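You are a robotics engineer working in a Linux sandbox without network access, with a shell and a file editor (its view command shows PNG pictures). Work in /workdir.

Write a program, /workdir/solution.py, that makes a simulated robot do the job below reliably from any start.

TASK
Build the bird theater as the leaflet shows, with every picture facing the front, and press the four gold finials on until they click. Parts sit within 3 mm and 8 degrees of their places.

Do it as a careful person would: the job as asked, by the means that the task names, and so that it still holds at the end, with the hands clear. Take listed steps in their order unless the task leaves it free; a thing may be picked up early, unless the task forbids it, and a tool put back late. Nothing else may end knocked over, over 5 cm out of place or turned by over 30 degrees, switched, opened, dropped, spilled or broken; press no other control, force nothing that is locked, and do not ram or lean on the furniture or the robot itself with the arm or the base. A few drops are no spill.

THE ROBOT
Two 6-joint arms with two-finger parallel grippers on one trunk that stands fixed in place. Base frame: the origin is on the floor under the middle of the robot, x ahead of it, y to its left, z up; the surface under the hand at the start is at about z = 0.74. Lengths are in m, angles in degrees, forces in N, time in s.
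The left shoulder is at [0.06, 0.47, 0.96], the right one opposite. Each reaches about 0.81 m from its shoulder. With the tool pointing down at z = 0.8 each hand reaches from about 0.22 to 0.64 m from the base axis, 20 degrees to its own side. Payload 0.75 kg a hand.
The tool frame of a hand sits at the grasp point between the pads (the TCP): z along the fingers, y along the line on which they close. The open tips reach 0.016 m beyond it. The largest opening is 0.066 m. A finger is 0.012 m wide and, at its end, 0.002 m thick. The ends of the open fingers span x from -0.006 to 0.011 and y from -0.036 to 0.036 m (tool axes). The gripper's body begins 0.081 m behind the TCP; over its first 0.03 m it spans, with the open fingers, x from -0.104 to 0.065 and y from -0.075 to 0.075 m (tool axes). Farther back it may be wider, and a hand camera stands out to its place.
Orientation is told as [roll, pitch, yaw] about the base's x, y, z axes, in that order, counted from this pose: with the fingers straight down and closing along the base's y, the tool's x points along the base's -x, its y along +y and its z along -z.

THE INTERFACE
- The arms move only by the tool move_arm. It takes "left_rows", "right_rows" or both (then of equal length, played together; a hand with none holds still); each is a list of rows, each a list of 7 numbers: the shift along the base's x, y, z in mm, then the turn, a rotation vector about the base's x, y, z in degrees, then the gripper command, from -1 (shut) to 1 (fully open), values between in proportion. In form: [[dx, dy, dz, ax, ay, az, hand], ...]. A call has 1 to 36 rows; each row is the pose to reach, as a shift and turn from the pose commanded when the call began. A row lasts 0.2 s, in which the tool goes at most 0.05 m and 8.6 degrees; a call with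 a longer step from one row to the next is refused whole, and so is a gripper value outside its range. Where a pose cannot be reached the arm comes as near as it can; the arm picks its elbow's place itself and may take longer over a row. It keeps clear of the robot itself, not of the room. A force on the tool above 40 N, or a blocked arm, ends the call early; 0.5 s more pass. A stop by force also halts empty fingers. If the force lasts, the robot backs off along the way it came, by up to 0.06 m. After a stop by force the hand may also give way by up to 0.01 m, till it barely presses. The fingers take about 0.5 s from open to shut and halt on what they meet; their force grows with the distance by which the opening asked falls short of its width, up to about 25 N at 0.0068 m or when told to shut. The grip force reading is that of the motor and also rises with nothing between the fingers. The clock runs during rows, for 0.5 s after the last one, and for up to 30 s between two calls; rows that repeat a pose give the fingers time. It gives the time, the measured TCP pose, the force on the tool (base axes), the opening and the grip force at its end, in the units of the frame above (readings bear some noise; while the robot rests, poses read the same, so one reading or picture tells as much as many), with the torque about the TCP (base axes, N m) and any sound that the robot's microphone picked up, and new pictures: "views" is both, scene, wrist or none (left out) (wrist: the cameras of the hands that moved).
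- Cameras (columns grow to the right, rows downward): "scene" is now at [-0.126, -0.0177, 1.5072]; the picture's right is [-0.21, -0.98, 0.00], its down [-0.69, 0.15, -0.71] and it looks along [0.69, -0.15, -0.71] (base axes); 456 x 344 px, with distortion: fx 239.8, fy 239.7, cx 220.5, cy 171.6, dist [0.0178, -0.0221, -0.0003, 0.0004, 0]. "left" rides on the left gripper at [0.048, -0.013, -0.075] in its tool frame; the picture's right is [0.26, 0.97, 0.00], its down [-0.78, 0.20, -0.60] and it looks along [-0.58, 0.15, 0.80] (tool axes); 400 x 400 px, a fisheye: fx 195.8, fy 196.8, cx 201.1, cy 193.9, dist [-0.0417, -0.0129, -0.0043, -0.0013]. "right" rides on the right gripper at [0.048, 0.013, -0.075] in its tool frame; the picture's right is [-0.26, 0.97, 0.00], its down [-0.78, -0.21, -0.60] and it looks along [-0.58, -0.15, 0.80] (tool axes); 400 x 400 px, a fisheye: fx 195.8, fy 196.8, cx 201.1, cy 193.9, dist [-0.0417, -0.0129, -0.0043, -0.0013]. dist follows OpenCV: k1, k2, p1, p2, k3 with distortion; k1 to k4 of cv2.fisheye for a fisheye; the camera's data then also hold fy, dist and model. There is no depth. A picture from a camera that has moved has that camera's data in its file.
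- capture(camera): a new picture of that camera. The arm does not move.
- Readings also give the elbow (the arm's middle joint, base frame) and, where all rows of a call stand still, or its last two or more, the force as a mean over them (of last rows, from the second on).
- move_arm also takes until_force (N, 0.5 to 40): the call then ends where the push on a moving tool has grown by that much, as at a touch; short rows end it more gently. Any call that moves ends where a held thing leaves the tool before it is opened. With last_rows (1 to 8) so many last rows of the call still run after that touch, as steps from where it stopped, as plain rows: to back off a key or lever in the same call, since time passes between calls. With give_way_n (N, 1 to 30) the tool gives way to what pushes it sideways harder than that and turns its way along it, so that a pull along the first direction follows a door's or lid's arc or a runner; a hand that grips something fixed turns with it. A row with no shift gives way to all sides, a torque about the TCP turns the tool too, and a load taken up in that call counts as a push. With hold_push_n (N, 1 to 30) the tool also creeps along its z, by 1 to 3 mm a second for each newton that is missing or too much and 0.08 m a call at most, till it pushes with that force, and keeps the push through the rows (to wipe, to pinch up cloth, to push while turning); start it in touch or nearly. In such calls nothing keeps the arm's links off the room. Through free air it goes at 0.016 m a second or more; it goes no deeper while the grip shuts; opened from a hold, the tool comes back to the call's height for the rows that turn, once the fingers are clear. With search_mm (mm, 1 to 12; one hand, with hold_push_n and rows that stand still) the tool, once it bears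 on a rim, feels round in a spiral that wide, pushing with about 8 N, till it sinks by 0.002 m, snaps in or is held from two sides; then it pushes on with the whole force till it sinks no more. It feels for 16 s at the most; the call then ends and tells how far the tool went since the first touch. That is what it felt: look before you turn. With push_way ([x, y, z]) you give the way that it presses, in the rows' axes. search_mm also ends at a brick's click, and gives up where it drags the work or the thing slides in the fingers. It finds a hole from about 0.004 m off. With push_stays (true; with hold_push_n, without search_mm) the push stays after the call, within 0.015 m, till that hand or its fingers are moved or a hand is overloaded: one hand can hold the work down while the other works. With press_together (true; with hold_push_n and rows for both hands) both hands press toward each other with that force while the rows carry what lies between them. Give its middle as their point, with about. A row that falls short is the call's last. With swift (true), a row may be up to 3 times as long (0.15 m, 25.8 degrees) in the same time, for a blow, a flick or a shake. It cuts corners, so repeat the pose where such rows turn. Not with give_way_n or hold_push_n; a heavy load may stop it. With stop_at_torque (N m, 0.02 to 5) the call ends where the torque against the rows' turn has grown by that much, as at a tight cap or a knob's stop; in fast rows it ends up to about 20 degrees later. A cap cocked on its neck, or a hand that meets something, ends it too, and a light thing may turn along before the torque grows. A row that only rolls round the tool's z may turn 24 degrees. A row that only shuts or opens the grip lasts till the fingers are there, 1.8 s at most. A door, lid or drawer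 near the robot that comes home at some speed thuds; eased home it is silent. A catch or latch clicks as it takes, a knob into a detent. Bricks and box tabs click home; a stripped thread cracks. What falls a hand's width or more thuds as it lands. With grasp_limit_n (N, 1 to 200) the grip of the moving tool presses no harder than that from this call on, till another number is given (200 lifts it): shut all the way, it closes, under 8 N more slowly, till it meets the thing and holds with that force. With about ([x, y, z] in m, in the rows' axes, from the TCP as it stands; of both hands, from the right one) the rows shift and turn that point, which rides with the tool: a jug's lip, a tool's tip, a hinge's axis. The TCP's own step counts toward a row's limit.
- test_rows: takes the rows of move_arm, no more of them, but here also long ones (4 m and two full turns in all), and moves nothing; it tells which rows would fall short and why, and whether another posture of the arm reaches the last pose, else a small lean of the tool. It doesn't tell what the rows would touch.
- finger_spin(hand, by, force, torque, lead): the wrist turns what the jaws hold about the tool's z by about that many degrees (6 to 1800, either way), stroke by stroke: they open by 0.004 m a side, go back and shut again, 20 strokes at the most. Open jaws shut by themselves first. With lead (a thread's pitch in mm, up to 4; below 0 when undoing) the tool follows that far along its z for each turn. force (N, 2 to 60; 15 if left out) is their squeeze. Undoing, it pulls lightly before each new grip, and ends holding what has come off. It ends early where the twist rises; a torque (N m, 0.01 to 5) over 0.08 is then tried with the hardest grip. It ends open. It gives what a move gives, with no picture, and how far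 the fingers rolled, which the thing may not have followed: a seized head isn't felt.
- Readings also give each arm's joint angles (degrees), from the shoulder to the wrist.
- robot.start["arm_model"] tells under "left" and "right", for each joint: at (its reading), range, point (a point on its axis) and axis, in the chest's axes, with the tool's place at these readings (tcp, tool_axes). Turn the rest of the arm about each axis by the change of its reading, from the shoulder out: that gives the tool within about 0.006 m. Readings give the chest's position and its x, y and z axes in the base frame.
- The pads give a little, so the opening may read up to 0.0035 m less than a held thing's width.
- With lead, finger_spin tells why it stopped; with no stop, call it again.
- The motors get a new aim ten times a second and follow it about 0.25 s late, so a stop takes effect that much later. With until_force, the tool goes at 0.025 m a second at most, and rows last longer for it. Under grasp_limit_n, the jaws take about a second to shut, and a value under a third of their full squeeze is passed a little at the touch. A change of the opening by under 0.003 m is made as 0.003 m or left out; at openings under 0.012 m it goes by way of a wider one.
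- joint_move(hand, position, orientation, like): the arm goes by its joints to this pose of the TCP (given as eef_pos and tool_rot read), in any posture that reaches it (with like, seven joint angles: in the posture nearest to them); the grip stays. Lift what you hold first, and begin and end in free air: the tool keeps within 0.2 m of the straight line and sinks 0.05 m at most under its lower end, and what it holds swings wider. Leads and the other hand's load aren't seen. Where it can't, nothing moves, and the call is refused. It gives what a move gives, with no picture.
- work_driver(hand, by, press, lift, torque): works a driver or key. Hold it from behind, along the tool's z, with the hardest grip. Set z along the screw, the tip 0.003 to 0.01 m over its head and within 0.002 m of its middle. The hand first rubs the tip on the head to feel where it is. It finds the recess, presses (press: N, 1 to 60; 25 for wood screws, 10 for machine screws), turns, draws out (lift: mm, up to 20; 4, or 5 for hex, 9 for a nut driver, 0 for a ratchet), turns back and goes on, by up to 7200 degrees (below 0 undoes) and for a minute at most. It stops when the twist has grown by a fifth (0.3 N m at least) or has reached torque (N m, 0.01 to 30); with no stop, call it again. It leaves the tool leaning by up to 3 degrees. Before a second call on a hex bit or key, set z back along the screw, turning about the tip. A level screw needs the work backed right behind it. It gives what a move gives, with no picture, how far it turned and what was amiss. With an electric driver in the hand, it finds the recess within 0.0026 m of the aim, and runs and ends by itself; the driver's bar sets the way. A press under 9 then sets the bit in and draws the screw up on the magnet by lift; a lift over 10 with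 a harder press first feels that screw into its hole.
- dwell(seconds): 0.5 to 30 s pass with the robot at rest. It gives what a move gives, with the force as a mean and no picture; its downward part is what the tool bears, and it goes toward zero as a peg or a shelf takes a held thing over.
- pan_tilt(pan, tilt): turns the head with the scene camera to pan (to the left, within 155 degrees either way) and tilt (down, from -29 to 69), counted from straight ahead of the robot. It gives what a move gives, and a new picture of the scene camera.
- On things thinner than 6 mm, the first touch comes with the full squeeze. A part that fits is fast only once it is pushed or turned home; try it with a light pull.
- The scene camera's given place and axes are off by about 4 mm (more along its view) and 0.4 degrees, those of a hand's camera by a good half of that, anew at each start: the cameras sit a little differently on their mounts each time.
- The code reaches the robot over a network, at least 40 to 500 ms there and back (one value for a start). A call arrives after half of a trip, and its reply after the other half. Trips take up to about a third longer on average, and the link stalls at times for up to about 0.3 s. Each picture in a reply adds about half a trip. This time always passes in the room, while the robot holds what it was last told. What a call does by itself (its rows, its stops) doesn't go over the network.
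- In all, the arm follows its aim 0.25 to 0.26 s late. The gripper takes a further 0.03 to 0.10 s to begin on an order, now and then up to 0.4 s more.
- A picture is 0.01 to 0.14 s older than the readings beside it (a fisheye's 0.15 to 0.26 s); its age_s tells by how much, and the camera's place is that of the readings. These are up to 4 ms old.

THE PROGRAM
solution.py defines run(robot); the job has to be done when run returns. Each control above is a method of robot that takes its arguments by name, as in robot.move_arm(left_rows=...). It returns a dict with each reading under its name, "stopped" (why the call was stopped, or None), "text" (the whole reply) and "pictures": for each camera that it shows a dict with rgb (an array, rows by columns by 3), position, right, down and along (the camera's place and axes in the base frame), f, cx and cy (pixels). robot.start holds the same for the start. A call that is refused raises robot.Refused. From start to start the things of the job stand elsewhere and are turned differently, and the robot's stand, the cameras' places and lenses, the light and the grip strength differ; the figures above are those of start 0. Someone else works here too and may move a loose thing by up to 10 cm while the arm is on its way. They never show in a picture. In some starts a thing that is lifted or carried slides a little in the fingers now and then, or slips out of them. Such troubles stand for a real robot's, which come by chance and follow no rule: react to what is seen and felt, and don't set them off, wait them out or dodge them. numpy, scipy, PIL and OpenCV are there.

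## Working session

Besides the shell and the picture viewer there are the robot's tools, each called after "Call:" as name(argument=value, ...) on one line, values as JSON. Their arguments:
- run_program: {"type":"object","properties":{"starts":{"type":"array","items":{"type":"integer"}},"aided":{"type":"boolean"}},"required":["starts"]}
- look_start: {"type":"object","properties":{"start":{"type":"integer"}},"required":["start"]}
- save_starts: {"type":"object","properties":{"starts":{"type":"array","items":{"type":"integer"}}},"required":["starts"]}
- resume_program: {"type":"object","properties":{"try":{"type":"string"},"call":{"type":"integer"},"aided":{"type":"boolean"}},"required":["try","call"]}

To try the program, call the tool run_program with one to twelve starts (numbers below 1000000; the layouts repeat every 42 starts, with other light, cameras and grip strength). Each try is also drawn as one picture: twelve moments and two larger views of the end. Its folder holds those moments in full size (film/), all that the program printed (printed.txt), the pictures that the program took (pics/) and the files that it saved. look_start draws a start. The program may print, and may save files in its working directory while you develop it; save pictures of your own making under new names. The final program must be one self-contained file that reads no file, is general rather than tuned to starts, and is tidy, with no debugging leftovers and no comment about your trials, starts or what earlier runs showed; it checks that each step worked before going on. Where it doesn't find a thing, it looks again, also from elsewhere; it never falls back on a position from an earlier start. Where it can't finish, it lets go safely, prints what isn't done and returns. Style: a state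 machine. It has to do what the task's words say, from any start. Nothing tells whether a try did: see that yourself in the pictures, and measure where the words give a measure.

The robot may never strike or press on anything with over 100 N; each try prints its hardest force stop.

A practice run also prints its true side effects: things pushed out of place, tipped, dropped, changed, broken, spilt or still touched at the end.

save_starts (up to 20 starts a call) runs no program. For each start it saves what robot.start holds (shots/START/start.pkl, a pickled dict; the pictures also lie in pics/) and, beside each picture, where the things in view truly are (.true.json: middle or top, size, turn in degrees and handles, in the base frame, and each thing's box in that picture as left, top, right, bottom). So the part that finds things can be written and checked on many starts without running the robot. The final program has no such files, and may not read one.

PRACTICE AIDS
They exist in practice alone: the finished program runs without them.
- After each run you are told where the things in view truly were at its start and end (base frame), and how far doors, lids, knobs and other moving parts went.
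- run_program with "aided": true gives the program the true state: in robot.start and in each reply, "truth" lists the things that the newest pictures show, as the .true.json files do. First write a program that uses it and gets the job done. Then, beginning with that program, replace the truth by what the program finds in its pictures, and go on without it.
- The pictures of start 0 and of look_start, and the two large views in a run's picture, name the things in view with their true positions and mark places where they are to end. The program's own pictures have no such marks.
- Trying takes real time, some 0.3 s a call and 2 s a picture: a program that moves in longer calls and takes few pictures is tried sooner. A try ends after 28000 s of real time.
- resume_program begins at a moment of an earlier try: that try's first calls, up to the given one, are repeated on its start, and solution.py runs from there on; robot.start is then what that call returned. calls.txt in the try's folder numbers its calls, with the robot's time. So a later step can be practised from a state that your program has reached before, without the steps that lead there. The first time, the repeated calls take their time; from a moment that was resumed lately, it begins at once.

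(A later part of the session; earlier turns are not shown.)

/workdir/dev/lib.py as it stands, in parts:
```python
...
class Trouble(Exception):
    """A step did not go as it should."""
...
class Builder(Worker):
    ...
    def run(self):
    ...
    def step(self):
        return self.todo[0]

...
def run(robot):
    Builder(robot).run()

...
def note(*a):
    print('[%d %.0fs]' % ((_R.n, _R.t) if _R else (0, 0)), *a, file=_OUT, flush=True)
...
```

```bash
cd /workdir/dev && cat src/50_arm.py src/55_jobs.py
```

```text
# ---------------------------------------------------------------------------------------------
# The arms
# ---------------------------------------------------------------------------------------------
class Trouble(Exception):
    """A step did not go as it should."""


WIDE_OPEN = 66


def hand_at(point, yaw, tilt=0.0):
    """The tool's pose with its fingertips at a point, leaning toward the yaw's side, camera behind."""
    return shift(*point) @ turn(Z, yaw) @ turn(Y, 180 - tilt) @ shift(*-FINGERTIP)


def camera_pose(picture):
    u, _, vt = np.linalg.svd(np.stack([picture['right'], picture['down'], picture['along']], 1))
    return pose(u @ vt, np.array(picture['position']) * 1000)


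class Servo:
    """Knows how far past a joint's goal the aim has to lie to get it through friction and sag."""
    STRAY = np.array([0.1, 0.12, 0.14, 0.12, 0.14, 0.15]) * DEG
    SCATTER = np.array([0.06, 0.07, 0.08, 0.08, 0.08, 0.1]) * DEG
    STIFFNESS = np.array([100, 330, 520, 55, 220, 15])

    def __init__(self, q):
        self.belief = Belief()
        self.aim = shift(z=8) @ forward(q)[0]
        self.aim_error = Unknown(self.belief, np.zeros(6), spread((2, 2, 4), 1))
        self.sag = Unknown(self.belief, np.array([0, -0.16, -0.12, -0.6, -0.3, 0]) * DEG,
                           np.array([0.01, 0.04, 0.05, 0.3, 0.3, 0.01]) * DEG)
        self.friction = Unknown(self.belief, np.ones(6), np.array([0.4, 0.15, 0.2, 0.4, 0.4, 0.4]))
        self.stray = Unknown(self.belief, np.zeros(6), self.STRAY)

    def bearing(self, q, newtons):
        """The aim at which the tool, standing on something, pushes straight down with that force."""
        give = -newtons / 1000 * tool_jacobian(*forward(q)[:2])[2] / self.STIFFNESS
        return q + give + self.lead(q, np.clip(give / (0.3 * DEG), -1, 1))

    @staticmethod
    def band(load):
        return np.array([0.16, 0.45 + 0.09 * abs(load[1]), 0.47, 0.17, 0.22, 0.17]) * DEG

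    def lead(self, q, way):
        """Aim minus angle for joints that move (way +-1) or are to stay (way 0)."""
        load = forward(q)[2]
        return self.sag.value * load + self.stray.value + way * self.friction.value * self.band(load)

    def learn(self, aimed, way, q, travel):
        """Takes in where the joints came to rest after a free move."""
        self.stray.fade(np.exp(-travel / (25 * DEG) - 0.02), self.STRAY)
        T, twists, load = forward(q)
        by_aim = np.linalg.solve(tool_jacobian(T, twists) + 1e-3 * np.eye(6),
                                 np.block([[np.eye(3), np.zeros((3, 3))], [np.zeros((3, 3)), T[:3, :3]]]))
        slopes = np.hstack([-by_aim, np.diag(load), np.diag(way * self.band(load)), np.eye(6)])
        measurement = slopes, aimed - q - self.lead(q, way), self.SCATTER / np.maximum(np.abs(way) ** 4, 0.01)
        if self.belief.surprise(*measurement) > 6:
            self.doubt_aim()
        self.belief.measure(*measurement)
        error, self.aim_error.value = self.aim_error.value, np.zeros(6)
        self.aim = shift(*error[:3]) @ self.aim @ exp(np.r_[0, 0, 0, error[3:]])

    def doubt_aim(self):
        self.aim_error.loosen(spread(4, 0.8))

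    def lose_aim(self, q):
        """After a stop the robot aims at about where it stands."""
        self.aim = forward(q)[0]
        self.aim_error.reset(np.zeros(6), spread(6, 1.2))


class Arm:
    """One arm: its readings, its estimated errors, its camera and the rows that take it somewhere."""
    PLAY = np.array([0.035, 0.035, 0.04, 0.06, 0.06, 0.06]) * DEG

    def __init__(self, belief, side, start):
        self.belief, self.side, self.sign = belief, side, 1 if side == 'left' else -1
        self.base = Body(belief, 'shoulder', None, SHOULDER[side], spread(3, 0.3))
        self.offsets = Unknown(belief, np.zeros(6), np.array([1, 1, 1, 2.5, 2.5, 3]) * DEG)
        self.flex = Unknown(belief, np.zeros(6), np.array([0.001, 0.03, 0.05, 0.6, 0.6, 0.001]) * DEG)
        self.play = Unknown(belief, np.zeros(6), self.PLAY)
        self.q = None
        self.read(start)
        picture = start['pictures'][side]
        mount = inv(SHOULDER[side] @ forward(self.q)[0]) @ camera_pose(picture)
        self.camera, self.lens = Body(belief, 'camera', self, mount, spread(2.3, 0.2)), Lens(picture)
        self.servo, self.grip, self.held = Servo(self.q), WIDE_OPEN, None

    def read(self, reply):
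        """Takes the joint angles from a reply, refined by the tool pose in it."""
        q = np.delete(reply[self.side + '_joint angles'], 2) * JOINT_SIGNS[self.side] * DEG
        told = pose(Rotation.from_euler('xyz', reply[self.side + '_tool_rot'], degrees=True).as_matrix(),
                    np.array(reply[self.side + '_eef_pos']) * 1000) @ turn(Y, 180)
        T, twists, _ = forward(q)
        weights = 1 / spread(0.1, 0.05)
        rows = np.vstack([tool_jacobian(T, twists) * weights[:, None], np.eye(6) / (0.04 * DEG)])
        misses = np.r_[difference(SHOULDER[self.side] @ T, told) * weights, np.zeros(6)]
        q = q + np.linalg.lstsq(rows, misses, rcond=None)[0]
        self.travel = 0 if self.q is None else np.abs(q - self.q).max()
        self.play.fade(np.exp(-self.travel / (4 * DEG) - 0.03), self.PLAY)
        self.q, self.opening, self.push = q, reply[self.side + '_opening'] * 1000, norm(reply[self.side + '_ft_force'])

    def error(self, q):
        """True minus read joint angles."""
        return self.offsets.value + self.play.value + self.flex.value * forward(q)[2]

    def pose_at(self, q):
        return self.base.pose @ forward(q + self.error(q))[0]

    @property
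    def pose(self):
        return self.pose_at(self.q)

    def locate(self):
        base, slopes = self.base.locate()
        T, twists, load = forward(self.q + self.error(self.q))
        slopes[:, self.offsets.span] = slopes[:, self.play.span] = twists = adjoint(base) @ twists
        slopes[:, self.flex.span] = twists * load
        return base @ T, slopes

    def joints_for(self, T, near=None):
        """The readings at which the tool truly has this pose, or None."""
        near = np.array([0, 0, 1.5, 0, 1.5, 0]) if near is None else near
        q = inverse(inv(self.base.pose) @ T, near)
        if q is None:
            return None
        q = q - self.error(q)
        return q if (q > JOINT_RANGE[0]).all() and (q < JOINT_RANGE[1]).all() else None

    def reach(self, T, near=None):
        q = self.joints_for(T, near)
        if q is None:
            raise Trouble('the %s arm cannot reach there' % self.side)
        return q

    def line(self, goal, pace, start=None):
        """Joint angles, row by row, along the straight line to a pose. pace: mm a row."""
        q = self.q if start is None else start
        begin = self.pose_at(q)
        change = difference(begin, goal)
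        path = []
        for part in eased(max(norm(change[:3]) / pace, norm(change[3:]) / DEG / min(5.5, pace / 3))):
            q = self.reach(displaced(begin, part * change), q)
            path.append(q)
        return path

    @staticmethod
    def swing(start, end, pace):
        """Joint angles, row by row, for turning all joints evenly."""
        poses = [forward(start + part * (end - start))[0] for part in np.linspace(0, 1, 9)]
        steps = np.array([difference(a, b) for a, b in zip(poses, poses[1:])])
        rows = 8 * max(norm(steps[:, :3], axis=1).max() / pace, norm(steps[:, 3:], axis=1).max() / (6.5 * DEG))
        return [start + part * (end - start) for part in eased(rows)]

    def trim(self, goal, point, weights):
        """Joint angles that bring a point of the tool nearer to its goal. Since a joint never stops
        just where it should, only those are moved that gain more than they scatter."""
        T, twists, _ = forward(self.q + self.error(self.q))
        twists, T = adjoint(self.base.pose) @ twists, self.base.pose @ T
        miss = difference(T @ shift(*point), goal @ shift(*point)) * weights
        slopes = tool_jacobian(T @ shift(*point), twists) * weights[:, None]
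        options = []
        for chosen in itertools.product((0, 1), repeat=6):
            some = slopes * chosen
            step = np.linalg.solve(some.T @ some + np.eye(6), some.T @ miss)
            options.append((norm(some @ step - miss) ** 2 + ((some * Servo.SCATTER) ** 2).sum(), step))
        return self.q + min(options, key=lambda option: option[0])[1]

    def rows(self, path, hold):
        """Aims for a path: first the slack is taken up, and last, unless they are to hold against a
        load, the joints are relieved so that they do not creep on. Also gives the way of each joint."""
        steps = np.diff([self.q] + path, axis=0)
        ways, way = [], np.zeros(6)
        for step in steps:
            way = np.clip(way + step / (0.02 * DEG), -1, 1)
            ways.append(way)
        goals = [(self.q, ways[0])] + list(zip(path, ways)) + [(path[-1], way)] * 2 + [(path[-1], way * hold)]
        return [q + self.servo.lead(q, w) for q, w in goals], way

    def finger_poses(self, T, opening):
        return [(s, T @ shift(y=s * max(opening, 0) / 2)) for s in (1, -1)]

    def things(self, T=None):
        """The solids of the hand."""
        T = self.pose if T is None else T
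        return [(PALM + [CAMERA_HOUSING], T)] + [(FINGER[s], at) for s, at in self.finger_poses(T, self.opening)]

    def forearm(self, q):
        return self.base.pose @ forearm_pose(q)

    def points(self, T, opening):
        """Points all over the hand."""
        return np.vstack([apply(T, PALM_POINTS)] + [apply(at, FINGER_POINTS * [1, s, 1])
                                                    for s, at in self.finger_poses(T, opening)])

    def find_fingers(self, rgb):
        """Learns from the fingers' outline how the camera sits on the hand."""
        points, tangents = [], []
        for s, at in self.finger_poses(np.eye(4), self.opening):
            corners = apply(at, FINGER_OUTLINE * [1, s, 1])
            for a, b, parts in zip(corners, corners[1:], (10, 4, 12)):
                points += [a + part * (b - a) for part in (np.arange(parts) + 1) / (parts + 1)]
                tangents += [s * (b - a)] * parts
        grey, mount = cv2.GaussianBlur(rgb.mean(2), (0, 0), 0.7), self.camera.local.value
        for reach in (16, 10, 6, 3):
            seen = apply(inv(mount), points)
            pixels = self.lens.project(seen)
            normals = (self.lens.project(seen + 1e-3 * np.array(tangents) @ mount[:3, :3]) - pixels)[:, ::-1] * [-1, 1]
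            normals /= norm(normals, axis=1, keepdims=True)
            steps = np.arange(-reach - 3, reach + 3.1, 0.5)
            shades = sample(grey, along(pixels, normals, steps))
            rise = shades[:, 2:] - shades[:, :-2]
            score = rise[:, 4:-4] * (shades[:, :-10] < 85)
            each, k = np.arange(len(points)), score.argmax(1) + 4
            shifts = steps[k + 1] + 0.5 * summit(rise[each, k - 1], rise[each, k], rise[each, k + 1])
            slopes, step = -self.lens.slope(seen, normals), np.zeros(6)
            prior, moved = np.diag(spread(2.3, 0.2) ** -2.0), log(inv(self.camera.local.value) @ mount)
            for width in (reach, reach / 3, 0.7, 0.5):
                weights = (score.max(1) > 14) / (1 + ((shifts - slopes @ step) / width) ** 2) ** 2
                step = np.linalg.solve(slopes.T * weights @ slopes / 0.25 + prior,
                                       slopes.T * weights @ shifts / 0.25 - prior @ moved)
            shifts += slopes @ moved
            mount = mount @ exp(step)
        if weights.sum() >= 0.4 * len(points):
            by_state = np.zeros((len(points), len(self.belief.cov)))
            by_state[:, self.camera.local.span] = slopes
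            self.belief.measure(by_state, shifts, 0.6 / np.sqrt(weights + 1e-6))


def eased(rows):
    """Fractions of a way, one for each row, with a gentle start and end."""
    count = max(1, int(np.ceil(rows)))
    speeds = np.r_[0.5, np.ones(count - 1), 0.5] if count > 1 else np.ones(1)
    return np.cumsum(speeds) / speeds.sum()


class Rig:
    """The robot and what it has seen: moves the arms, takes pictures and keeps the belief up to date."""

    def __init__(self, robot):
        self.robot, self.belief = robot, Belief()
        self.left, self.right = self.arms = [Arm(self.belief, side, robot.start) for side in ('left', 'right')]
        self.head = Body(self.belief, 'head', None, np.eye(4), spread(5, 0.5))
        self.head_lens = Lens(robot.start['pictures']['scene'])
        self.board = Body(self.belief, 'board', None, shift(500, 0, BOARD_TOP), spread(1, 1))
        self.floor = Body(self.belief, 'floor', self.board, np.eye(4), spread((0.4, 0.4, 0.1), (0.05, 0.05, 0.3)))
        self.bodies, self.views, self.heard = {'board': self.board, 'floor': self.floor}, [], ''
        for name in PARTS:
            self.bodies[name] = Body(self.belief, name, self.board, np.eye(4), spread(1, 1))
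            self.bodies[name].lost = True

    def send(self, aims, **options):
        """Plays joint aims, given for each arm that is to move."""
        count, rows = max(map(len, aims.values())), {}
        for arm, path in aims.items():
            poses = [forward(q)[0] for q in path + path[-1:] * (count - len(path))]
            rows[arm.side + '_rows'] = [(difference(arm.servo.aim, T) / spread(1, 1)).tolist() + [arm.grip / 33 - 1]
                                        for T in poses]
            arm.servo.aim = poses[-1]
        reply = self.robot.move_arm(**rows, **options)
        self.heard += reply.get('heard', '')
        for arm in self.arms:
            arm.read(reply)
            if reply['stopped']:
                arm.servo.doubt_aim()
        cut_short = [arm for arm in aims if reply['stopped'] or arm.side + ' hand out of reach' in reply['text']]
        for arm in cut_short:
            arm.servo.lose_aim(arm.q)
        if cut_short:
            raise Trouble(reply['stopped'] or 'an arm fell short')

    def move(self, paths, free=True, hold=False, **options):
        """Follows a joint path with each arm. free: nothing but the arm's own friction is in the way."""
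        for first in range(0, max(map(len, paths.values())), 32):
            plans = {arm: arm.rows(path[first:first + 32], hold) for arm, path in paths.items() if path[first:]}
            self.send({arm: aims for arm, (aims, _) in plans.items()}, **options)
            for arm, (aims, way) in plans.items():
                if free:
                    arm.servo.learn(aims[-2], way, arm.q, arm.travel)

    def set_grip(self, openings):
        """Opens or shuts the fingers while the arms stand still."""
        for arm, opening in openings.items():
            arm.grip = opening
        self.send({arm: [arm.q + arm.servo.lead(arm.q, 0)] * 4 for arm in openings})

    def settle(self, arm, goal, point=FINGERTIP, within=0.5, weights=1 / spread((1, 1, 1.5), 0.8), tries=6):
        """Corrects the arm in free air until a point of the tool is at its goal. Gives the last miss."""
        for _ in range(tries):
            miss = norm(difference(arm.pose @ shift(*point), goal @ shift(*point)) * weights)
            q = arm.trim(goal, point, weights)
            if miss < within or np.abs(q - arm.q).max() < 1e-9:
                break
            self.move({arm: [q]})
        return norm(difference(arm.pose @ shift(*point), goal @ shift(*point)) * weights)

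    def picture(self, arm):
        return self.robot.capture(camera=arm.side)['pictures'][arm.side]['rgb'].astype(np.float32)

    def observe(self, lens, rgb, camera):
        """Fits the belief to a picture, and keeps the picture for searching."""
        hands = [thing for arm in self.arms for thing in arm.things()]
        report = self.belief.observe(lens, rgb, camera, [body for body in self.bodies.values() if not body.lost], hands)
        to_board = inv(self.board.pose)
        self.views.append(View(lens, rgb, to_board @ camera.pose, [(solids, to_board @ T) for solids, T in hands]))
        return report

    def known(self, but=None):
        """The poses on the board of the things that are not lost."""
        to_board = inv(self.board.pose)
        return {name: to_board @ body.pose for name, body in self.bodies.items() if name != but and not body.lost}

    def look_from_head(self, pan, seek):
        """Looks at the board with the scene camera. seek: the board may be far from where it is thought to be."""
        picture = self.robot.pan_tilt(pan=pan, tilt=52)['pictures']['scene']
        rgb = picture['rgb'].astype(np.float32)
        self.head.place(None, camera_pose(picture), spread(5, 0.5))
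        if seek:
            T, score = find_board(self.head_lens, rgb, self.head.pose, self.known(), self.board.pose)
            if score < 0.3:
                raise Trouble('the board is not to be seen')
            self.board.place(None, T, spread((6, 6, 0.3), (0.05, 0.2, 1.5)))
        self.observe(self.head_lens, rgb, self.head)

    def look(self, arm, rgb=None):
        """Looks with a hand's camera. If the board does not fit the picture, it is sought anew."""
        rgb = self.picture(arm) if rgb is None else rgb
        for again in (False, True):
            if again:
                self.look_from_head(0, seek=True)
            report = self.observe(arm.lens, rgb, arm.camera)
            if report['board'][0] < 100 or report['board'][1] > 0.22:
                return report
            self.views.pop()
        raise Trouble('the board is not where it was')

    def search(self, name):
        return Search(self.views, self.known(but=name), name)


# ---------------------------------------------------------------------------------------------
# How each part is held and where it goes
# ---------------------------------------------------------------------------------------------
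Grasp = namedtuple('Grasp', 'tool width opening cost')     # tool: the tool's pose in the part's frame
Step = namedtuple('Step', 'name goal entry')               # entry: the height over its goal at which it engages
Plan = namedtuple('Plan', 'cost board arm grasp')
RISKY = 20                                                 # the cost of a pose that leaves no margin


def grasps(point, yaws, tilts, width, opening, depth=0.0, cost=0.0):
    return [Grasp(hand_at(point, yaw, tilt) @ shift(z=depth), width, opening, cost + min(abs(tilt) / 40, 1.2) ** 2)
            for yaw in yaws for tilt in tilts]


END_TO_END = [grasp._replace(tool=shift(z=FINIAL_LENGTH / 2) @ turn(X, 90) @ grasp.tool)
              for grasp in grasps((0, 0, 0), (0, 180), [0], FINIAL_LENGTH, 33, depth=2, cost=1.5)]
GRASPS = {
    'robin': grasps((0, 0, 42), (90, -90), (0, 15, 30), 3, 20),
    'flower': grasps((0, 0, 38), (90, -90), (0, 15, 30), 3, 20),
    'fern': grasps((0, 0, 33), (90, -90), (0, 15, 30), 3, 20),
    'roof': grasps((0, 0, 8), [90], (0, 15, 30), 17, 42) + grasps((0, 0, 8), [0], (0, 15, 30), 44, 64, cost=0.5),
    **dict.fromkeys(WALLS, grasps((0, 1, 66), (0, 180), (0, 15, -15, 30, -30), 16, 38)),
    **dict.fromkeys(GROOVES, grasps((0, 0, 75.5), (90, -90), (0, 15, 25, 35), 2, 24)),
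    **dict.fromkeys(FINIALS, grasps((0, 0, 9), [0], range(-135, 136, 15), 16.5, 30, depth=2.5) + END_TO_END)}

ALIKE = {**dict.fromkeys(GRASPS, [np.eye(4)]), 'roof': [np.eye(4), turn(Z, 180)],
         **dict.fromkeys(FINIALS, [turn(Z, yaw) for yaw in range(0, 360, 15)])}

LEAFLET = ([Step(name, shift(*SLOTS[name], SEAT), FLOOR_TOP - SEAT) for name in ('flower', 'fern', 'robin')]
           + [Step(name, goal, POST_TOP - FLOOR_TOP) for name, goal in WALLS.items()]
           + [Step(name, shift(x, 0, FLOOR_TOP), WALL_TOP - FLOOR_TOP) for name, x in GROOVES.items()]
           + [Step('roof', shift(z=WALL_TOP), POST_TOP - WALL_TOP)]
           + [Step(name, shift(a * POST_X, b * POST_Y, ROOF_TOP), POST_TOP - ROOF_TOP)
              for name, (a, b) in zip(FINIALS, CORNERS)])
```

```bash
cd /workdir/dev && cat src/60_skills.py
```

```text
# ---------------------------------------------------------------------------------------------
# Moving about the board
# ---------------------------------------------------------------------------------------------
CRUISE_HEIGHT = BOARD_TOP + POST_TOP + 25
FOLDED = np.array([-25, 125]) * DEG     # shoulder and elbow of an arm that is drawn in
BUMP = 20                               # newtons at which a move through what should be free air ends
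FINE = 1 / spread((1, 1, 3), 1.5)
# The fingertips' x, y and z on the board and the tilt of a hand that watches the other one
LOOKOUTS = [(-150, 50, 95, 50), (-160, 100, 135, 45), (-120, 190, 160, 40), (-20, 200, 160, 40), (-140, 240, 150, 40)]
TABLE_AND_STAND = [box((200, 1200), both(900), (700, BOARD_TOP - 10), TABLE),
                   box((-300, 215), both(700), (700, 836), BLACK)]
BEHIND_BOARD = [Solid([(x + 0.35 * z, y, z) for x in (185, 400) for y in both(300) for z in (-10, 300)], TABLE)]


def gap(points, things, limit=15.0):
    """The least distance, up to a limit, between points and things."""
    low, high = points.min(0), points.max(0)
    for solids, T in things:
        middles = apply(T, [solid.middle for solid in solids])
        outside = norm(middles - np.clip(middles, low, high), axis=1)
        near = [solid for solid, far in zip(solids, outside) if far < solid.radius + limit]
        local = apply(inv(T), points) if near else None
        for solid in near:
            close = local[(np.abs(local - solid.middle) < solid.half + limit).all(1)]
            limit = min(limit, solid.distance(close).min(initial=limit))
    return limit


def crowding(distance):
    return np.inf if distance < 0 else RISKY * (distance < 2) + max(0, 8 - distance) / 6


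class Worker(Rig):
    """Ways of moving about the board and of taking, aligning and releasing parts."""

    def __init__(self, robot):
        super().__init__(robot)
        self.home, self.considered = None, {}

    def other(self, arm):
        return self.left if arm is self.right else self.right

    def outline(self, arm, T):
        """Points all over a hand and what it holds."""
        points = arm.points(T, max(arm.opening, arm.grip))
        if arm.held:
            points = np.vstack([points, apply(T @ arm.held.local.value, SKINS[arm.held.name][0])])
        return points

    def things(self, *spared):
        """What stands on the board."""
        return [(SOLIDS[name], body.pose) for name, body in self.bodies.items()
                if body not in spared and not body.lost and not isinstance(body.carrier, Arm)]

    def room(self):
        return [(TABLE_AND_STAND, np.eye(4)), (BEHIND_BOARD, self.home)]

    def aloft(self, arm, T):
        return shift(z=max(0, CRUISE_HEIGHT - self.outline(arm, T)[:, 2].min())) @ T

    def route(self, arm, goal, folded):
        """Up, across above everything on the board, and down to the goal. folded: the arm is drawn in on the way."""
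        path, end = arm.line(self.aloft(arm, arm.pose), 20), arm.reach(self.aloft(arm, goal))
        for stop in [np.r_[q[0], FOLDED, q[3:]] for q in (path[-1], end) if folded] + [end]:
            for q in arm.swing(path[-1], stop, 28 if arm.held else 38):
                raised = arm.joints_for(self.aloft(arm, arm.pose_at(q)), q)
                path.append(q if raised is None else raised)
        return path + arm.line(goal, 20, path[-1])

    def closeness(self, paths):
        """By how much the arms come too near to each other on their paths."""
        count, total = max(map(len, paths.values())), 0
        for row in list(range(0, count, 2)) + [count]:
            left, right = [([arm.q] + paths[arm])[:row + 1][-1] for arm in self.arms]
            points = np.vstack([self.outline(self.left, self.left.pose_at(left)),
                                apply(self.left.forearm(left), FOREARM_POINTS)])
            things = self.right.things(self.right.pose_at(right)) + [([FOREARM_BOX], self.right.forearm(right))]
            total += (25 - gap(points, things, 25)) ** 2
        return total

    def ways(self, goals):
        """Paths for both arms, the quickest first: an arm may go folded, wait for the other one or step aside."""
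        left, right = [[[]] * (arm not in goals) + [self.route(arm, goals.get(arm, self.aside(arm)), folded)
                                                    for folded in (False, True)] for arm in self.arms]
        ways = [([self.left.q] * len(b) * (first is self.right) + a, [self.right.q] * len(a) * (first is self.left) + b)
                for a in left for b in right for first in [None] + self.arms * bool(a and b)]
        return [dict(zip(self.arms, way)) for way in sorted(ways, key=lambda way: len(way[0]) + len(way[1]))]

    def travel(self, goals):
        """Takes arms to their goals by the quickest way on which they keep clear of each other."""
        best = np.inf, None
        for paths in self.ways(goals):
            if best[0] > 0:
                best = min(best, (self.closeness(paths), paths), key=lambda option: option[0])
        self.move({arm: path for arm, path in best[1].items() if path})

    def approach(self, arm, goal, *later):
        """Takes an arm to a goal, and the other one to where it can watch, clear of the first one's later poses."""
        other = self.other(arm)
        view, other.grip = self.watch(other, [goal, *later]), WIDE_OPEN
        there = norm(difference(other.pose, view) / spread(1, 1)) < 10
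        self.travel({arm: goal} if there else {arm: goal, other: view})

    @staticmethod
    def aside(arm):
        return hand_at((340, arm.sign * 430, 1000), 0)

    def go(self, arm, goal, pace=12, **options):
        self.move({arm: arm.line(goal, pace)}, **options)

    def strain(self, arm, T, rise=0.0):
        """How awkward a pose, and the way up from it, is for an arm."""
        q, top = arm.joints_for(T), arm.joints_for(shift(z=rise) @ T)
        if q is None or top is None:
            return np.inf
        q = np.array([q, top]) / DEG
        elbow, wrist = q[:, 2].min(), q[:, 4].min()
        near_limits = elbow < 33 or wrist < 15 or (np.abs(q[:, 3:]) > (100, 117, 160)).any()
        return RISKY * near_limits + norm([max(0, 70 - elbow) / 25, max(0, 35 - wrist) / 20, q[0, 5] / 250]) ** 2

    def watch(self, arm, busy):
        """A pose that is clear of some poses of the other hand, and from which the camera sees the last of them."""
        other, target = self.other(arm), apply(busy[-1], FINGERTIP)
        for (x, y, z, tilt), steeper in itertools.product(LOOKOUTS, (0, 15)):
            point = apply(self.board.pose, (x, arm.sign * y, z))
            T = hand_at(point, azimuth(target - point), tilt - steeper)
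            points, sight = arm.points(T, WIDE_OPEN), np.linspace(target, (T @ arm.camera.local.value)[:3, 3], 30)[7:]
            if (self.strain(arm, T, 50) < RISKY and gap(points, self.things() + self.room()) > 10
                    and all(gap(points, other.things(at), 30) >= 30 for at in busy)
                    and gap(sight, other.things(busy[-1])) > 0):
                return T
        return self.aside(arm)

    def peer(self, point, height, turned):
        """An arm and a pose of it from which its camera sees a point of the board from close by."""
        options = []
        for arm, tilt, rise in itertools.product(self.arms, (0, 15, 30), (0, 30, 80)):
            T = hand_at(point + Z * (height + rise), azimuth(point - arm.base.pose[:3, 3]) + turned, tilt)
            cost = self.strain(arm, T, 80) + rise / 20 + tilt / 30
            if cost < 6:
                cost += crowding(gap(arm.points(T, WIDE_OPEN), self.things() + self.room()) - 6)
                options.append((cost, arm, T))
        cost, arm, T = min(options, key=lambda option: option[0], default=(np.inf, None, None))
        return (arm, T) if cost < RISKY else (None, None)

    # --- the board ---
    def station(self, arm):
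        """Where the board should lie for an arm to work on the theater."""
        x = self.home[0, 3]
        x = min(x, max(400, x - (70 if x < 510 else 135)))
        return shift(x, 45 if arm is self.left else -110 - 1.1 * max(0, x - 400), BOARD_TOP)

    def handle(self, arm, goal):
        """Where a hand best takes the board: at the cutouts' rack or at a card stand."""
        if arm is self.right:
            options = [Grasp(hand_at((RACK[0], RACK[1] + y, 4), 90), 26, 44, abs(y) / 100)
                       for y in (0, -60, 60, -30, 30)]
        else:
            options = [Grasp(hand_at((*STANDS[k], 8), -90), 18, 38, cost) for cost, k in enumerate((3, 4, 1, 2))]
        held = [self.bodies[name] for name in SEATS]
        costs = [grasp.cost + sum(self.strain(arm, T @ grasp.tool, 130) for T in (self.board.pose, goal))
                 + crowding(gap(arm.points(self.board.pose @ grasp.tool, grasp.opening), self.things(*held)))
                 for grasp in options]
        if min(costs) == np.inf:
            raise Trouble('the board cannot be taken hold of')
        return options[np.argmin(costs)]

    def slide_board(self, goal):
        """Slides the board over the table with both hands. Pushed away, its front is raised a little,
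        since its feet may hang over the table's edge."""
        handles = {arm: self.handle(arm, goal) for arm in self.arms}
        for arm, handle in handles.items():
            arm.grip = handle.opening
        self.travel({arm: self.board.pose @ shift(z=100) @ handle.tool for arm, handle in handles.items()})
        for height, pace, options in ((25, 15, {}), (0, 5, {'until_force': BUMP})):
            for arm in self.arms:
                self.look(arm)
            self.move({arm: arm.line(self.board.pose @ shift(z=height) @ handle.tool, pace)
                       for arm, handle in handles.items()}, **options)
        self.set_grip(dict.fromkeys(self.arms, 0))
        try:
            if any(abs(arm.opening - handle.width + 1) > 4 for arm, handle in handles.items()):
                raise Trouble('the board is not in both hands')
            self.drag(goal, 10 if goal[0, 3] > self.board.pose[0, 3] + 30 else 0)
        finally:
            self.set_grip({arm: handle.opening for arm, handle in handles.items()})
            self.move({arm: arm.line(shift(z=100) @ arm.pose, 15) for arm in self.arms})
        for arm in self.arms:
            self.look(arm)

    def drag(self, goal, lift):
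        start = self.board.pose
        start = shift(*start[:3, 3]) @ turn(Z, heading(start))
        held = {arm: inv(start) @ arm.pose for arm in self.arms}
        change = difference(start, goal) * [1, 1, 0, 0, 0, 1]
        up = [shift(z=z) for z in np.linspace(0, lift, 4)]
        way = [T @ start for T in up]
        way += [up[-1] @ displaced(start, part * change) for part in eased(norm(change[:2]) / 6)]
        way += [T @ displaced(start, change) for T in up[::-1]]
        paths = {arm: [arm.reach(T @ held[arm], arm.q) for T in way] for arm in self.arms}
        try:
            self.move(paths, free=False)
        finally:
            now, then = [np.array([T[:2, 3] for T in poses]) for poses in ([arm.pose for arm in held], held.values())]
            turned = turn(Z, azimuth(now[0] - now[1]) - azimuth(then[0] - then[1]))
            self.board.place(None, shift(*(now.mean(0) - turned[:2, :2] @ then.mean(0)), BOARD_TOP) @ turned,
                             spread((4, 4, 1), (0.1, 0.5, 0.8)))
            for name in self.bodies:
                self.unsettle(name, 2)

    def unsettle(self, name, amount=1.0):
        """Allows for what a jolt does to a thing."""
        body = self.bodies[name]
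        if isinstance(body.carrier, Arm):
            return
        if name == 'board':
            body.local.loosen(amount * spread((0.3, 0.3, 0.02), (0.005, 0.02, 0.05)))
        elif name in SEATS:
            body.local.loosen(amount * spread((0.2, 0.3, 0.05), (0.1, 0.8, 0.3)))
        elif name == 'floor' or body.carrier is self.floor:
            body.local.loosen(amount * spread((0.15, 0.15, 0.02), (0.03, 0.03, 0.1)))
        else:
            body.local.loosen(amount * spread((1, 1, 0.05), (0.05, 0.05, 1)), level_frame(name, body.local.value))

    # --- the parts ---
    def options(self, arm, name, T, grasp, opening, board):
        """The cost and the turn of the best of a part's like poses for a grasp, were the board at a given place."""
        key = arm.side, name, opening, np.hstack([T, grasp.tool, board]).tobytes()
        if key not in self.considered:
            best = np.inf, None
            moved, rise = board @ inv(self.board.pose), CRUISE_HEIGHT - T[2, 3]
            costs = [self.strain(arm, moved @ T @ alike @ grasp.tool, rise) for alike in ALIKE[name]]
            for k in np.argsort(costs):
                tool = T @ ALIKE[name][k] @ grasp.tool
                cost = costs[k] + (costs[k] < best[0] and self.hindrance(name, tool, opening))
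                if cost < best[0]:
                    cost += crowding(gap(arm.points(moved @ tool, opening), self.room()) - 3)
                best = min(best, (cost, ALIKE[name][k]), key=lambda option: option[0])
            self.considered[key] = best
        return self.considered[key]

    def hindrance(self, name, tool, opening):
        """How much the other things are in the way of a hand."""
        key = name, opening, tool.round(1).tobytes()
        if key not in self.considered:
            self.considered[key] = crowding(gap(self.left.points(tool, opening), self.things(self.bodies[name])))
        return self.considered[key]

    def plan(self, name, start, goal, limit):
        """The cheapest way to take a part from one pose to another. It has no arm if none costs less than the limit."""
        here, best = self.board.pose, Plan(limit, None, None, None)
        boards = [(None, 0)] + [(T, 1.5) for T in map(self.station, self.arms) if norm(difference(here, T)[:2]) > 25]
        for (slide, toll), arm, grasp in itertools.product(boards, self.arms, GRASPS[name]):
            board, cost, turns = here if slide is None else slide, toll + grasp.cost, {}
            ends = [('start', start, grasp.opening), ('goal', goal, grasp.width + 12)]
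            for end, T, opening in ends if np.allclose(start, self.bodies[name].pose) else ends[::-1]:
                if cost < best.cost:
                    more, turns[end] = self.options(arm, name, T, grasp, opening, board)
                    cost += more
            if cost < best.cost:
                best = Plan(cost, slide, arm, grasp._replace(tool=turns['start'] @ grasp.tool))
        return best

    def free_places(self, name):
        """Places on the board, near a part and with room around them, the best first."""
        part, board = self.bodies[name], self.board.pose
        things = [(SOLIDS['board'][1:], board)] + self.things(part, self.board)
        arm = self.left if (inv(board) @ part.pose)[1, 3] > 0 else self.right
        places = [board @ shift(x, arm.sign * y) for x in range(-80, 101, 20) for y in range(130, 331, 20)]
        radius = norm(SKINS[name][0] - MIDDLES[name], axis=1).max()
        costs = [self.strain(arm, T @ hand_at((0, 0, 0), 0), 100) + norm(difference(T, part.pose)[:2]) / 200
                 - gap(apply(T, [(0, 0, 6)]), things, radius + 60) / 15 for T in places]
        return [places[k] for k in np.argsort(costs)]

    def loosen_hold(self, arm, amount):
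        """Allows for a part's sliding and turning between the fingertips."""
        held = arm.held.local
        held.loosen(amount * spread((1, 0.1, 1), (0.4, 1.6, 0.3)), inv(held.value) @ shift(*FINGERTIP))

    @staticmethod
    def stance(part):
        """The pose in which a part is taken. One that leans in a slot is drawn upright, or it would wedge there."""
        T = part.pose
        if part.name not in SEATS or T[2, 2] < 0.9:
            return T
        return shift(*apply(T, 7 * Z)) @ turn(Z, heading(T)) @ shift(z=-7)

    def take(self, arm, part, grasp):
        """Shuts the fingers on a part."""
        self.set_grip({arm: 0})
        if not self.holds(arm, grasp.width):
            raise Trouble('the %s is not between the fingers' % part.name)
        off = log(inv(arm.pose) @ part.pose @ grasp.tool) * [1, 0, 1, 0, 1, 0]
        part.place(arm, exp(off) @ inv(grasp.tool), spread(0.2, 0.6))
        arm.held = part
        self.loosen_hold(arm, 0.8)

    def lift(self, arm):
        """Lifts the held part a little. If it does not come free, it is let go where it is."""
        start, name = arm.pose, arm.held.name
        for height in (12, 30):
            self.go(arm, shift(z=height) @ start, 5, free=False)
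            if arm.pose[2, 3] < start[2, 3] + height - 5:
                self.go(arm, start, 5, free=False)
                self.let_go(arm, arm.opening + 14)
                raise Trouble('the %s is wedged' % name)

    def guide(self, arm, goal, offsets, **options):
        """Leads the held part through places counted from its goal. Gives its height over the goal."""
        path = [arm.reach(goal @ shift(*offset) @ inv(arm.held.local.value), arm.q) for offset in offsets]
        self.move({arm: path}, free=False, **options)
        return (inv(goal) @ arm.held.pose)[2, 3]

    def lower(self, arm, goal, height, pace, **options):
        now = (inv(goal) @ arm.held.pose)[2, 3]
        offsets = [(0, 0, now + part * (height - now)) for part in eased(abs(height - now) / pace)]
        return self.guide(arm, goal, offsets, **options)

    def wiggle(self, arm, goal, height, size):
        """Rubs the held part lightly to and fro, so that it finds its way in."""
        u = np.linspace(0, 1, 32)[1:]
        swell = np.minimum(1, np.minimum(4 * u, 8 * (1 - u)))
        offsets = zip(size * swell * np.sin(8 * np.pi * u), 0.8 * size * np.sin(2 * np.pi * u), height + 0 * u)
        return self.guide(arm, goal, offsets, hold=True)

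    def slide_home(self, arm, goal, height):
        """Lowers an engaged part until it stops. Gives the height at which it seems to be then."""
        while True:
            aim = max(height - 16, -2)
            height = self.lower(arm, goal, aim, 4, hold=True)
            if height > max(aim, 0) + 3:
                stuck = self.wiggle(arm, goal, height - 2.5, 2.5)
                height = self.lower(arm, goal, stuck - 7, 1.5, hold=True)
                if height > stuck - 3.5:
                    break
            elif aim == -2:
                break
        self.move({arm: [arm.q]}, free=False)
        return height

    def bear_down(self, arm, most):
        """Pushes straight down, harder and harder, until something clicks or the push reads that many newtons."""
        q, newtons = arm.q, 4
        while arm.push < most and newtons < 1.4 * most and not self.clicked():
            newtons += 4
            self.send({arm: [arm.servo.bearing(q, newtons - 2)] + [arm.servo.bearing(q, newtons)] * 2})
        self.send({arm: [arm.servo.bearing(arm.q, part * newtons) for part in np.linspace(1, 0, 5)]})

    def clicked(self):
        return 'snap' in self.heard or 'click' in self.heard

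    def holds(self, arm, width):
        return width - max(1.6, 0.2 * width) < arm.opening < width + 1.5

    def let_go(self, arm, opening):
        """Opens the fingers and draws them straight up."""
        part, arm.held = arm.held, None
        part.place(self.board, inv(self.board.pose) @ part.pose, spread(1, 1.5))
        self.set_grip({arm: opening})
        self.go(arm, shift(z=45) @ arm.pose, 9)
```

```bash
cd /workdir/dev && cat > e14.py <<'EOF'
def main(robot):
    k = int(abs(robot.start['right_eef_pos'][0]) * 10000) % 4
    victim = ['fern', 'wall 1', 'sky card', 'roof'][k]
    note('VICTIM', victim)
    _engage = Builder.engage
    def engage(self):
        if self.step.name == victim or (victim == 'wall 1' and 'wall' in self.step.name):
            raise Trouble('injected')
        return _engage(self)
    Builder.engage = engage
    for name in ('give_up', 'put_back', 'lay_down', 'withdraw', 'recover', 'survey', 'look_again', 'fetch'):
        def wrap(f, name=name):
            def g(self, *a):
                note('STATE', name); return f(self, *a)
            return g
        setattr(Builder, name, wrap(getattr(Builder, name)))
    _t = Builder.troubled
    def troubled(self, trouble, remedy):
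        if isinstance(trouble, Exception) and not isinstance(trouble, Trouble): note(traceback.format_exc())
        return _t(self, trouble, remedy)
    Builder.troubled = troubled
    Builder(robot).run()
EOF
./mk e14.py && python3 - <<'EOF'
import pickle,glob
for s in range(0,16):
    try: d=pickle.load(open(f'/workdir/shots/{s}/start.pkl','rb'))
    except Exception as e: print(s,e); continue
    print(s,int(abs(d['right_eef_pos'][0])*10000)%4, end='; ')
EOF
```

```text
0 0; 1 2; 2 0; 3 0; 4 3; 5 1; 6 2; 7 0; 8 2; 9 2; 10 2; 11 1; 12 3; 13 3; 14 0; 15 3; 
```

Call:
run_program(starts=[2,5,6,4], aided=true)

```text
start 2: the program ran to its end; ended at 278 s after 89 calls; force stops 0; side effects: none; picture: runs/028_start2/film.png
truly, at the start (base frame, m): grooved wall middle [0.566, 0.27, 0.793], turned -180.0 degrees; grooved wall middle [0.375, -0.364, 0.793], turned 90.0 degrees; sky card middle [0.54, 0.135, 0.796], turned -90.0 degrees; green hedge card middle [0.48, 0.27, 0.796], turned -90.0 degrees; yellow leaf card middle [0.435, 0.135, 0.796], turned -90.0 degrees; brown leaf card middle [0.355, 0.27, 0.796], turned -90.0 degrees; red curtain card middle [0.329, 0.135, 0.797], turned -90.0 degrees; robin cutout middle [0.335, -0.164, 0.785], turned -90.0 degrees; purple flower cutout middle [0.335, -0.225, 0.78], turned -90.0 degrees; fern cutout middle [0.335, -0.285, 0.778], turned -90.0 degrees; theater roof middle [0.51, -0.23, 0.761], turned -90.0 degrees; gold finial middle [0.397, -0.155, 0.761], turned -90.0 degrees; gold finial middle [0.397, -0.203, 0.761], turned -90.0 degrees; gold finial middle [0.397, -0.251, 0.761], turned -90.0 degrees; gold finial middle [0.38, -0.303, 0.758], turned -36.0 degrees; theater floor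 middle [0.445, -0.03, 0.807], turned -90.0 degrees
truly, at the end (base frame, m): grooved wall middle [0.566, 0.27, 0.793], turned -180.0 degrees; grooved wall middle [0.375, -0.364, 0.793], turned 90.0 degrees; sky card middle [0.54, 0.135, 0.796], turned -90.0 degrees; green hedge card middle [0.48, 0.27, 0.796], turned -90.0 degrees; yellow leaf card middle [0.435, 0.135, 0.796], turned -90.0 degrees; brown leaf card middle [0.355, 0.27, 0.796], turned -90.0 degrees; red curtain card middle [0.329, 0.135, 0.797], turned -90.0 degrees; robin cutout middle [0.335, -0.164, 0.785], turned -90.0 degrees; purple flower cutout middle [0.435, -0.004, 0.78], turned -90.0 degrees; theater roof middle [0.51, -0.23, 0.761], turned -90.0 degrees; gold finial middle [0.397, -0.155, 0.761], turned -90.0 degrees; gold finial middle [0.397, -0.203, 0.761], turned -90.0 degrees; gold finial middle [0.397, -0.251, 0.761], turned -90.0 degrees; gold finial middle [0.378, -0.306, 0.758], turned -117.0 degrees
Trouble: injected
Trouble: injected
Trouble: injected
Trouble: injected
Trouble: injected
Trouble: injected
Trouble: injected
Trouble: injected
Trouble: injected
Not done: fern, robin, wall 1, wall 2, sky card, green card, yellow card, brown card, red card, roof, finial 1, finial 2, finial 3, finial 4

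start 5: the program ran to its end; ended at 571 s after 220 calls; force stops 0; side effects: none; picture: runs/028_start5/film.png
truly, at the start (base frame, m): grooved wall middle [0.566, 0.37, 0.793], turned -180.0 degrees; grooved wall middle [0.375, -0.264, 0.793], turned 90.0 degrees; sky card middle [0.54, 0.235, 0.796], turned -90.0 degrees; green hedge card middle [0.48, 0.37, 0.796], turned -90.0 degrees; yellow leaf card middle [0.435, 0.235, 0.796], turned -90.0 degrees; brown leaf card middle [0.355, 0.37, 0.796], turned -90.0 degrees; red curtain card middle [0.329, 0.235, 0.797], turned -90.0 degrees; robin cutout middle [0.335, -0.064, 0.785], turned -90.0 degrees; purple flower cutout middle [0.335, -0.125, 0.78], turned -90.0 degrees; fern cutout middle [0.335, -0.185, 0.778], turned -90.0 degrees; theater roof middle [0.51, -0.13, 0.761], turned -90.0 degrees; gold finial middle [0.397, -0.055, 0.761], turned -90.0 degrees; gold finial middle [0.392, -0.089, 0.758], turned 82.0 degrees; gold finial middle [0.38, -0.143, 0.758], turned -14.0 degrees; gold finial middle [0.397, -0.199, 0.761], turned -90.0 degrees; theater floor middle [0.445, 0.07, 0.807], turned -90.0 degrees
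truly, at the end (base frame, m): grooved wall middle [0.557, 0.367, 0.793], turned 180.0 degrees; grooved wall middle [0.392, -0.261, 0.793], turned 90.0 degrees; sky card middle [0.53, 0.232, 0.796], turned -90.0 degrees; green hedge card middle [0.471, 0.367, 0.796], turned -90.0 degrees; yellow leaf card middle [0.425, 0.232, 0.796], turned -90.0 degrees; brown leaf card middle [0.344, 0.368, 0.797], turned -90.0 degrees; red curtain card middle [0.318, 0.233, 0.796], turned -90.0 degrees; robin cutout middle [0.445, 0.056, 0.785], turned -90.0 degrees; purple flower cutout middle [0.424, 0.093, 0.78], turned -90.0 degrees; fern cutout middle [0.403, 0.037, 0.778], turned -90.0 degrees; theater roof middle [0.498, -0.133, 0.761], turned -90.0 degrees; gold finial middle [0.385, -0.057, 0.761], turned -90.0 degrees; gold finial middle [0.383, -0.091, 0.758], turned 3.0 degrees; gold finial middle [0.368, -0.142, 0.758], turned 65.0 degrees; gold finial middle [0.384, -0.201, 0.761], turned -90.0 degrees
Trouble: injected
Trouble: injected
Trouble: injected
Trouble: injected
Trouble: injected
Trouble: injected
Trouble: injected
Trouble: injected
Trouble: injected
Not done: wall 2, wall 1, sky card, green card, yellow card, brown card, red card, roof, finial 1, finial 2, finial 3, finial 4

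start 6: the program ran to its end; ended at 528 s after 227 calls; force stops 0; side effects: none; picture: runs/028_start6/film.png
truly, at the start (base frame, m): grooved wall middle [0.566, 0.27, 0.793], turned -180.0 degrees; grooved wall middle [0.375, -0.364, 0.793], turned 90.0 degrees; sky card middle [0.54, 0.135, 0.796], turned -90.0 degrees; green hedge card middle [0.48, 0.27, 0.796], turned -90.0 degrees; yellow leaf card middle [0.435, 0.135, 0.796], turned -90.0 degrees; brown leaf card middle [0.355, 0.27, 0.796], turned -90.0 degrees; red curtain card middle [0.329, 0.135, 0.797], turned -90.0 degrees; robin cutout middle [0.335, -0.164, 0.785], turned -90.0 degrees; purple flower cutout middle [0.335, -0.225, 0.78], turned -90.0 degrees; fern cutout middle [0.335, -0.285, 0.778], turned -90.0 degrees; theater roof middle [0.51, -0.23, 0.761], turned -90.0 degrees; gold finial middle [0.382, -0.165, 0.758], turned 165.0 degrees; gold finial middle [0.397, -0.203, 0.761], turned -90.0 degrees; gold finial middle [0.397, -0.251, 0.761], turned -90.0 degrees; gold finial middle [0.397, -0.299, 0.761], turned -90.0 degrees; theater floor middle [0.445, -0.03, 0.807], turned -90.0 degrees
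truly, at the end (base frame, m): grooved wall middle [0.433, 0.037, 0.807], turned -90.0 degrees; grooved wall middle [0.433, -0.095, 0.807], turned 90.0 degrees; sky card middle [0.526, 0.215, 0.767], turned -78.0 degrees; green hedge card middle [0.467, 0.272, 0.796], turned -90.0 degrees; yellow leaf card middle [0.423, 0.137, 0.797], turned -90.0 degrees; brown leaf card middle [0.342, 0.272, 0.797], turned -90.0 degrees; red curtain card middle [0.318, 0.137, 0.797], turned -90.0 degrees; robin cutout middle [0.443, -0.04, 0.785], turned -90.0 degrees; purple flower cutout middle [0.422, -0.002, 0.78], turned -90.0 degrees; fern cutout middle [0.401, -0.059, 0.778], turned -90.0 degrees; theater roof middle [0.499, -0.228, 0.761], turned -90.0 degrees; gold finial middle [0.369, -0.166, 0.758], turned -117.0 degrees; gold finial middle [0.385, -0.201, 0.761], turned -90.0 degrees; gold finial middle [0.386, -0.249, 0.761], turned -90.0 degrees; gold finial middle [0.386, -0.297, 0.761], turned -90.0 degrees
Trouble: injected
Trouble: injected
Trouble: injected
Trouble: injected
Trouble: injected
Trouble: injected
Trouble: injected
Trouble: injected
Trouble: injected
Not done: sky card, green card, yellow card, brown card, red card, roof, finial 1, finial 2, finial 3, finial 4

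start 4: the program ran to its end; ended at 922 s after 390 calls; force stops 0; side effects: none; picture: runs/028_start4/film.png
truly, at the start (base frame, m): grooved wall middle [0.616, 0.32, 0.793], turned -180.0 degrees; grooved wall middle [0.425, -0.314, 0.793], turned 90.0 degrees; sky card middle [0.59, 0.185, 0.796], turned -90.0 degrees; green hedge card middle [0.53, 0.32, 0.796], turned -90.0 degrees; yellow leaf card middle [0.485, 0.185, 0.796], turned -90.0 degrees; brown leaf card middle [0.405, 0.32, 0.796], turned -90.0 degrees; red curtain card middle [0.379, 0.185, 0.797], turned -90.0 degrees; robin cutout middle [0.385, -0.114, 0.785], turned -90.0 degrees; purple flower cutout middle [0.385, -0.175, 0.78], turned -90.0 degrees; fern cutout middle [0.385, -0.235, 0.778], turned -90.0 degrees; theater roof middle [0.56, -0.18, 0.761], turned -90.0 degrees; gold finial middle [0.447, -0.105, 0.761], turned -90.0 degrees; gold finial middle [0.447, -0.153, 0.761], turned -90.0 degrees; gold finial middle [0.429, -0.217, 0.758], turned -166.0 degrees; gold finial middle [0.447, -0.249, 0.761], turned -90.0 degrees; theater floor middle [0.495, 0.02, 0.807], turned -90.0 degrees
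truly, at the end (base frame, m): grooved wall middle [0.483, 0.084, 0.807], turned -90.0 degrees; grooved wall middle [0.482, -0.048, 0.807], turned 90.0 degrees; sky card middle [0.525, 0.018, 0.806], turned -90.0 degrees; green hedge card middle [0.504, 0.018, 0.806], turned -90.0 degrees; yellow leaf card middle [0.483, 0.018, 0.806], turned -90.0 degrees; brown leaf card middle [0.462, 0.019, 0.806], turned -90.0 degrees; red curtain card middle [0.441, 0.018, 0.806], turned -90.0 degrees; purple flower cutout middle [0.47, 0.044, 0.78], turned -90.0 degrees; fern cutout middle [0.451, -0.012, 0.778], turned -90.0 degrees; theater roof middle [0.581, -0.313, 0.761], turned 180.0 degrees; gold finial middle [0.434, -0.106, 0.761], turned -90.0 degrees; gold finial middle [0.433, -0.154, 0.761], turned -90.0 degrees; gold finial middle [0.416, -0.221, 0.758], turned -87.0 degrees; gold finial middle [0.433, -0.251, 0.761], turned -90.0 degrees
Trouble: injected
Trouble: injected
Trouble: injected
Trouble: the right arm cannot reach there
Trouble: injected
Trouble: injected
Trouble: the right arm cannot reach there
Trouble: injected
Trouble: injected
Not done: roof, finial 1, finial 2, finial 3, finial 4
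```

```bash
cd /workdir/runs; ls -d 028*; for s in 2 6 4; do echo == $s; grep -E "STATE|TROUBLE|VICTIM|Traceback|Error" 028_start$s/out.txt | tail -22 | cut -c1-110; done
```

```text
028_start2
028_start4
028_start5
028_start6
== 2
[38 114s] STATE fetch
[49 141s] TROUBLE 1 injected
[49 141s] STATE recover
[53 155s] TROUBLE 2 injected
[53 155s] STATE recover
[57 172s] TROUBLE 3 injected
[57 172s] STATE recover
[61 186s] TROUBLE 4 injected
[61 186s] STATE recover
[65 198s] TROUBLE 5 injected
[65 198s] STATE recover
[69 209s] TROUBLE 6 injected
[69 209s] STATE recover
[73 221s] TROUBLE 7 injected
[73 221s] STATE recover
[77 232s] TROUBLE 8 injected
[77 232s] STATE recover
[82 251s] TROUBLE 9 injected
[82 251s] STATE give_up
[82 251s] STATE lay_down
[86 270s] STATE withdraw
[88 274s] STATE put_back
== 6
[175 417s] TROUBLE 1 injected
[175 417s] STATE recover
[179 424s] TROUBLE 2 injected
[179 424s] STATE recover
[183 431s] TROUBLE 3 injected
[183 431s] STATE recover
[187 439s] TROUBLE 4 injected
[187 439s] STATE recover
[191 446s] TROUBLE 5 injected
[191 446s] STATE recover
[195 454s] TROUBLE 6 injected
[195 454s] STATE recover
[199 461s] TROUBLE 7 injected
[199 461s] STATE recover
[203 469s] TROUBLE 8 injected
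[203 469s] STATE recover
[207 477s] TROUBLE 9 injected
[207 477s] STATE give_up
[207 477s] STATE lay_down
[211 494s] STATE withdraw
[213 497s] STATE put_back
[226 522s] STATE put_back
== 4
[347 815s] TROUBLE 2 injected
[347 815s] STATE recover
[351 824s] TROUBLE 3 injected
[351 824s] STATE recover
[352 831s] STATE lay_down
[352 831s] TROUBLE 4 the right arm cannot reach there
[352 831s] STATE recover
[356 835s] TROUBLE 5 injected
[356 835s] STATE recover
[360 844s] TROUBLE 6 injected
[360 844s] STATE recover
[361 851s] STATE lay_down
[361 851s] TROUBLE 7 the right arm cannot reach there
[361 851s] STATE recover
[365 855s] TROUBLE 8 injected
[365 855s] STATE recover
[369 863s] TROUBLE 9 injected
[369 863s] STATE give_up
[369 863s] STATE lay_down
[373 882s] STATE withdraw
[375 886s] STATE put_back
[389 916s] STATE put_back
```

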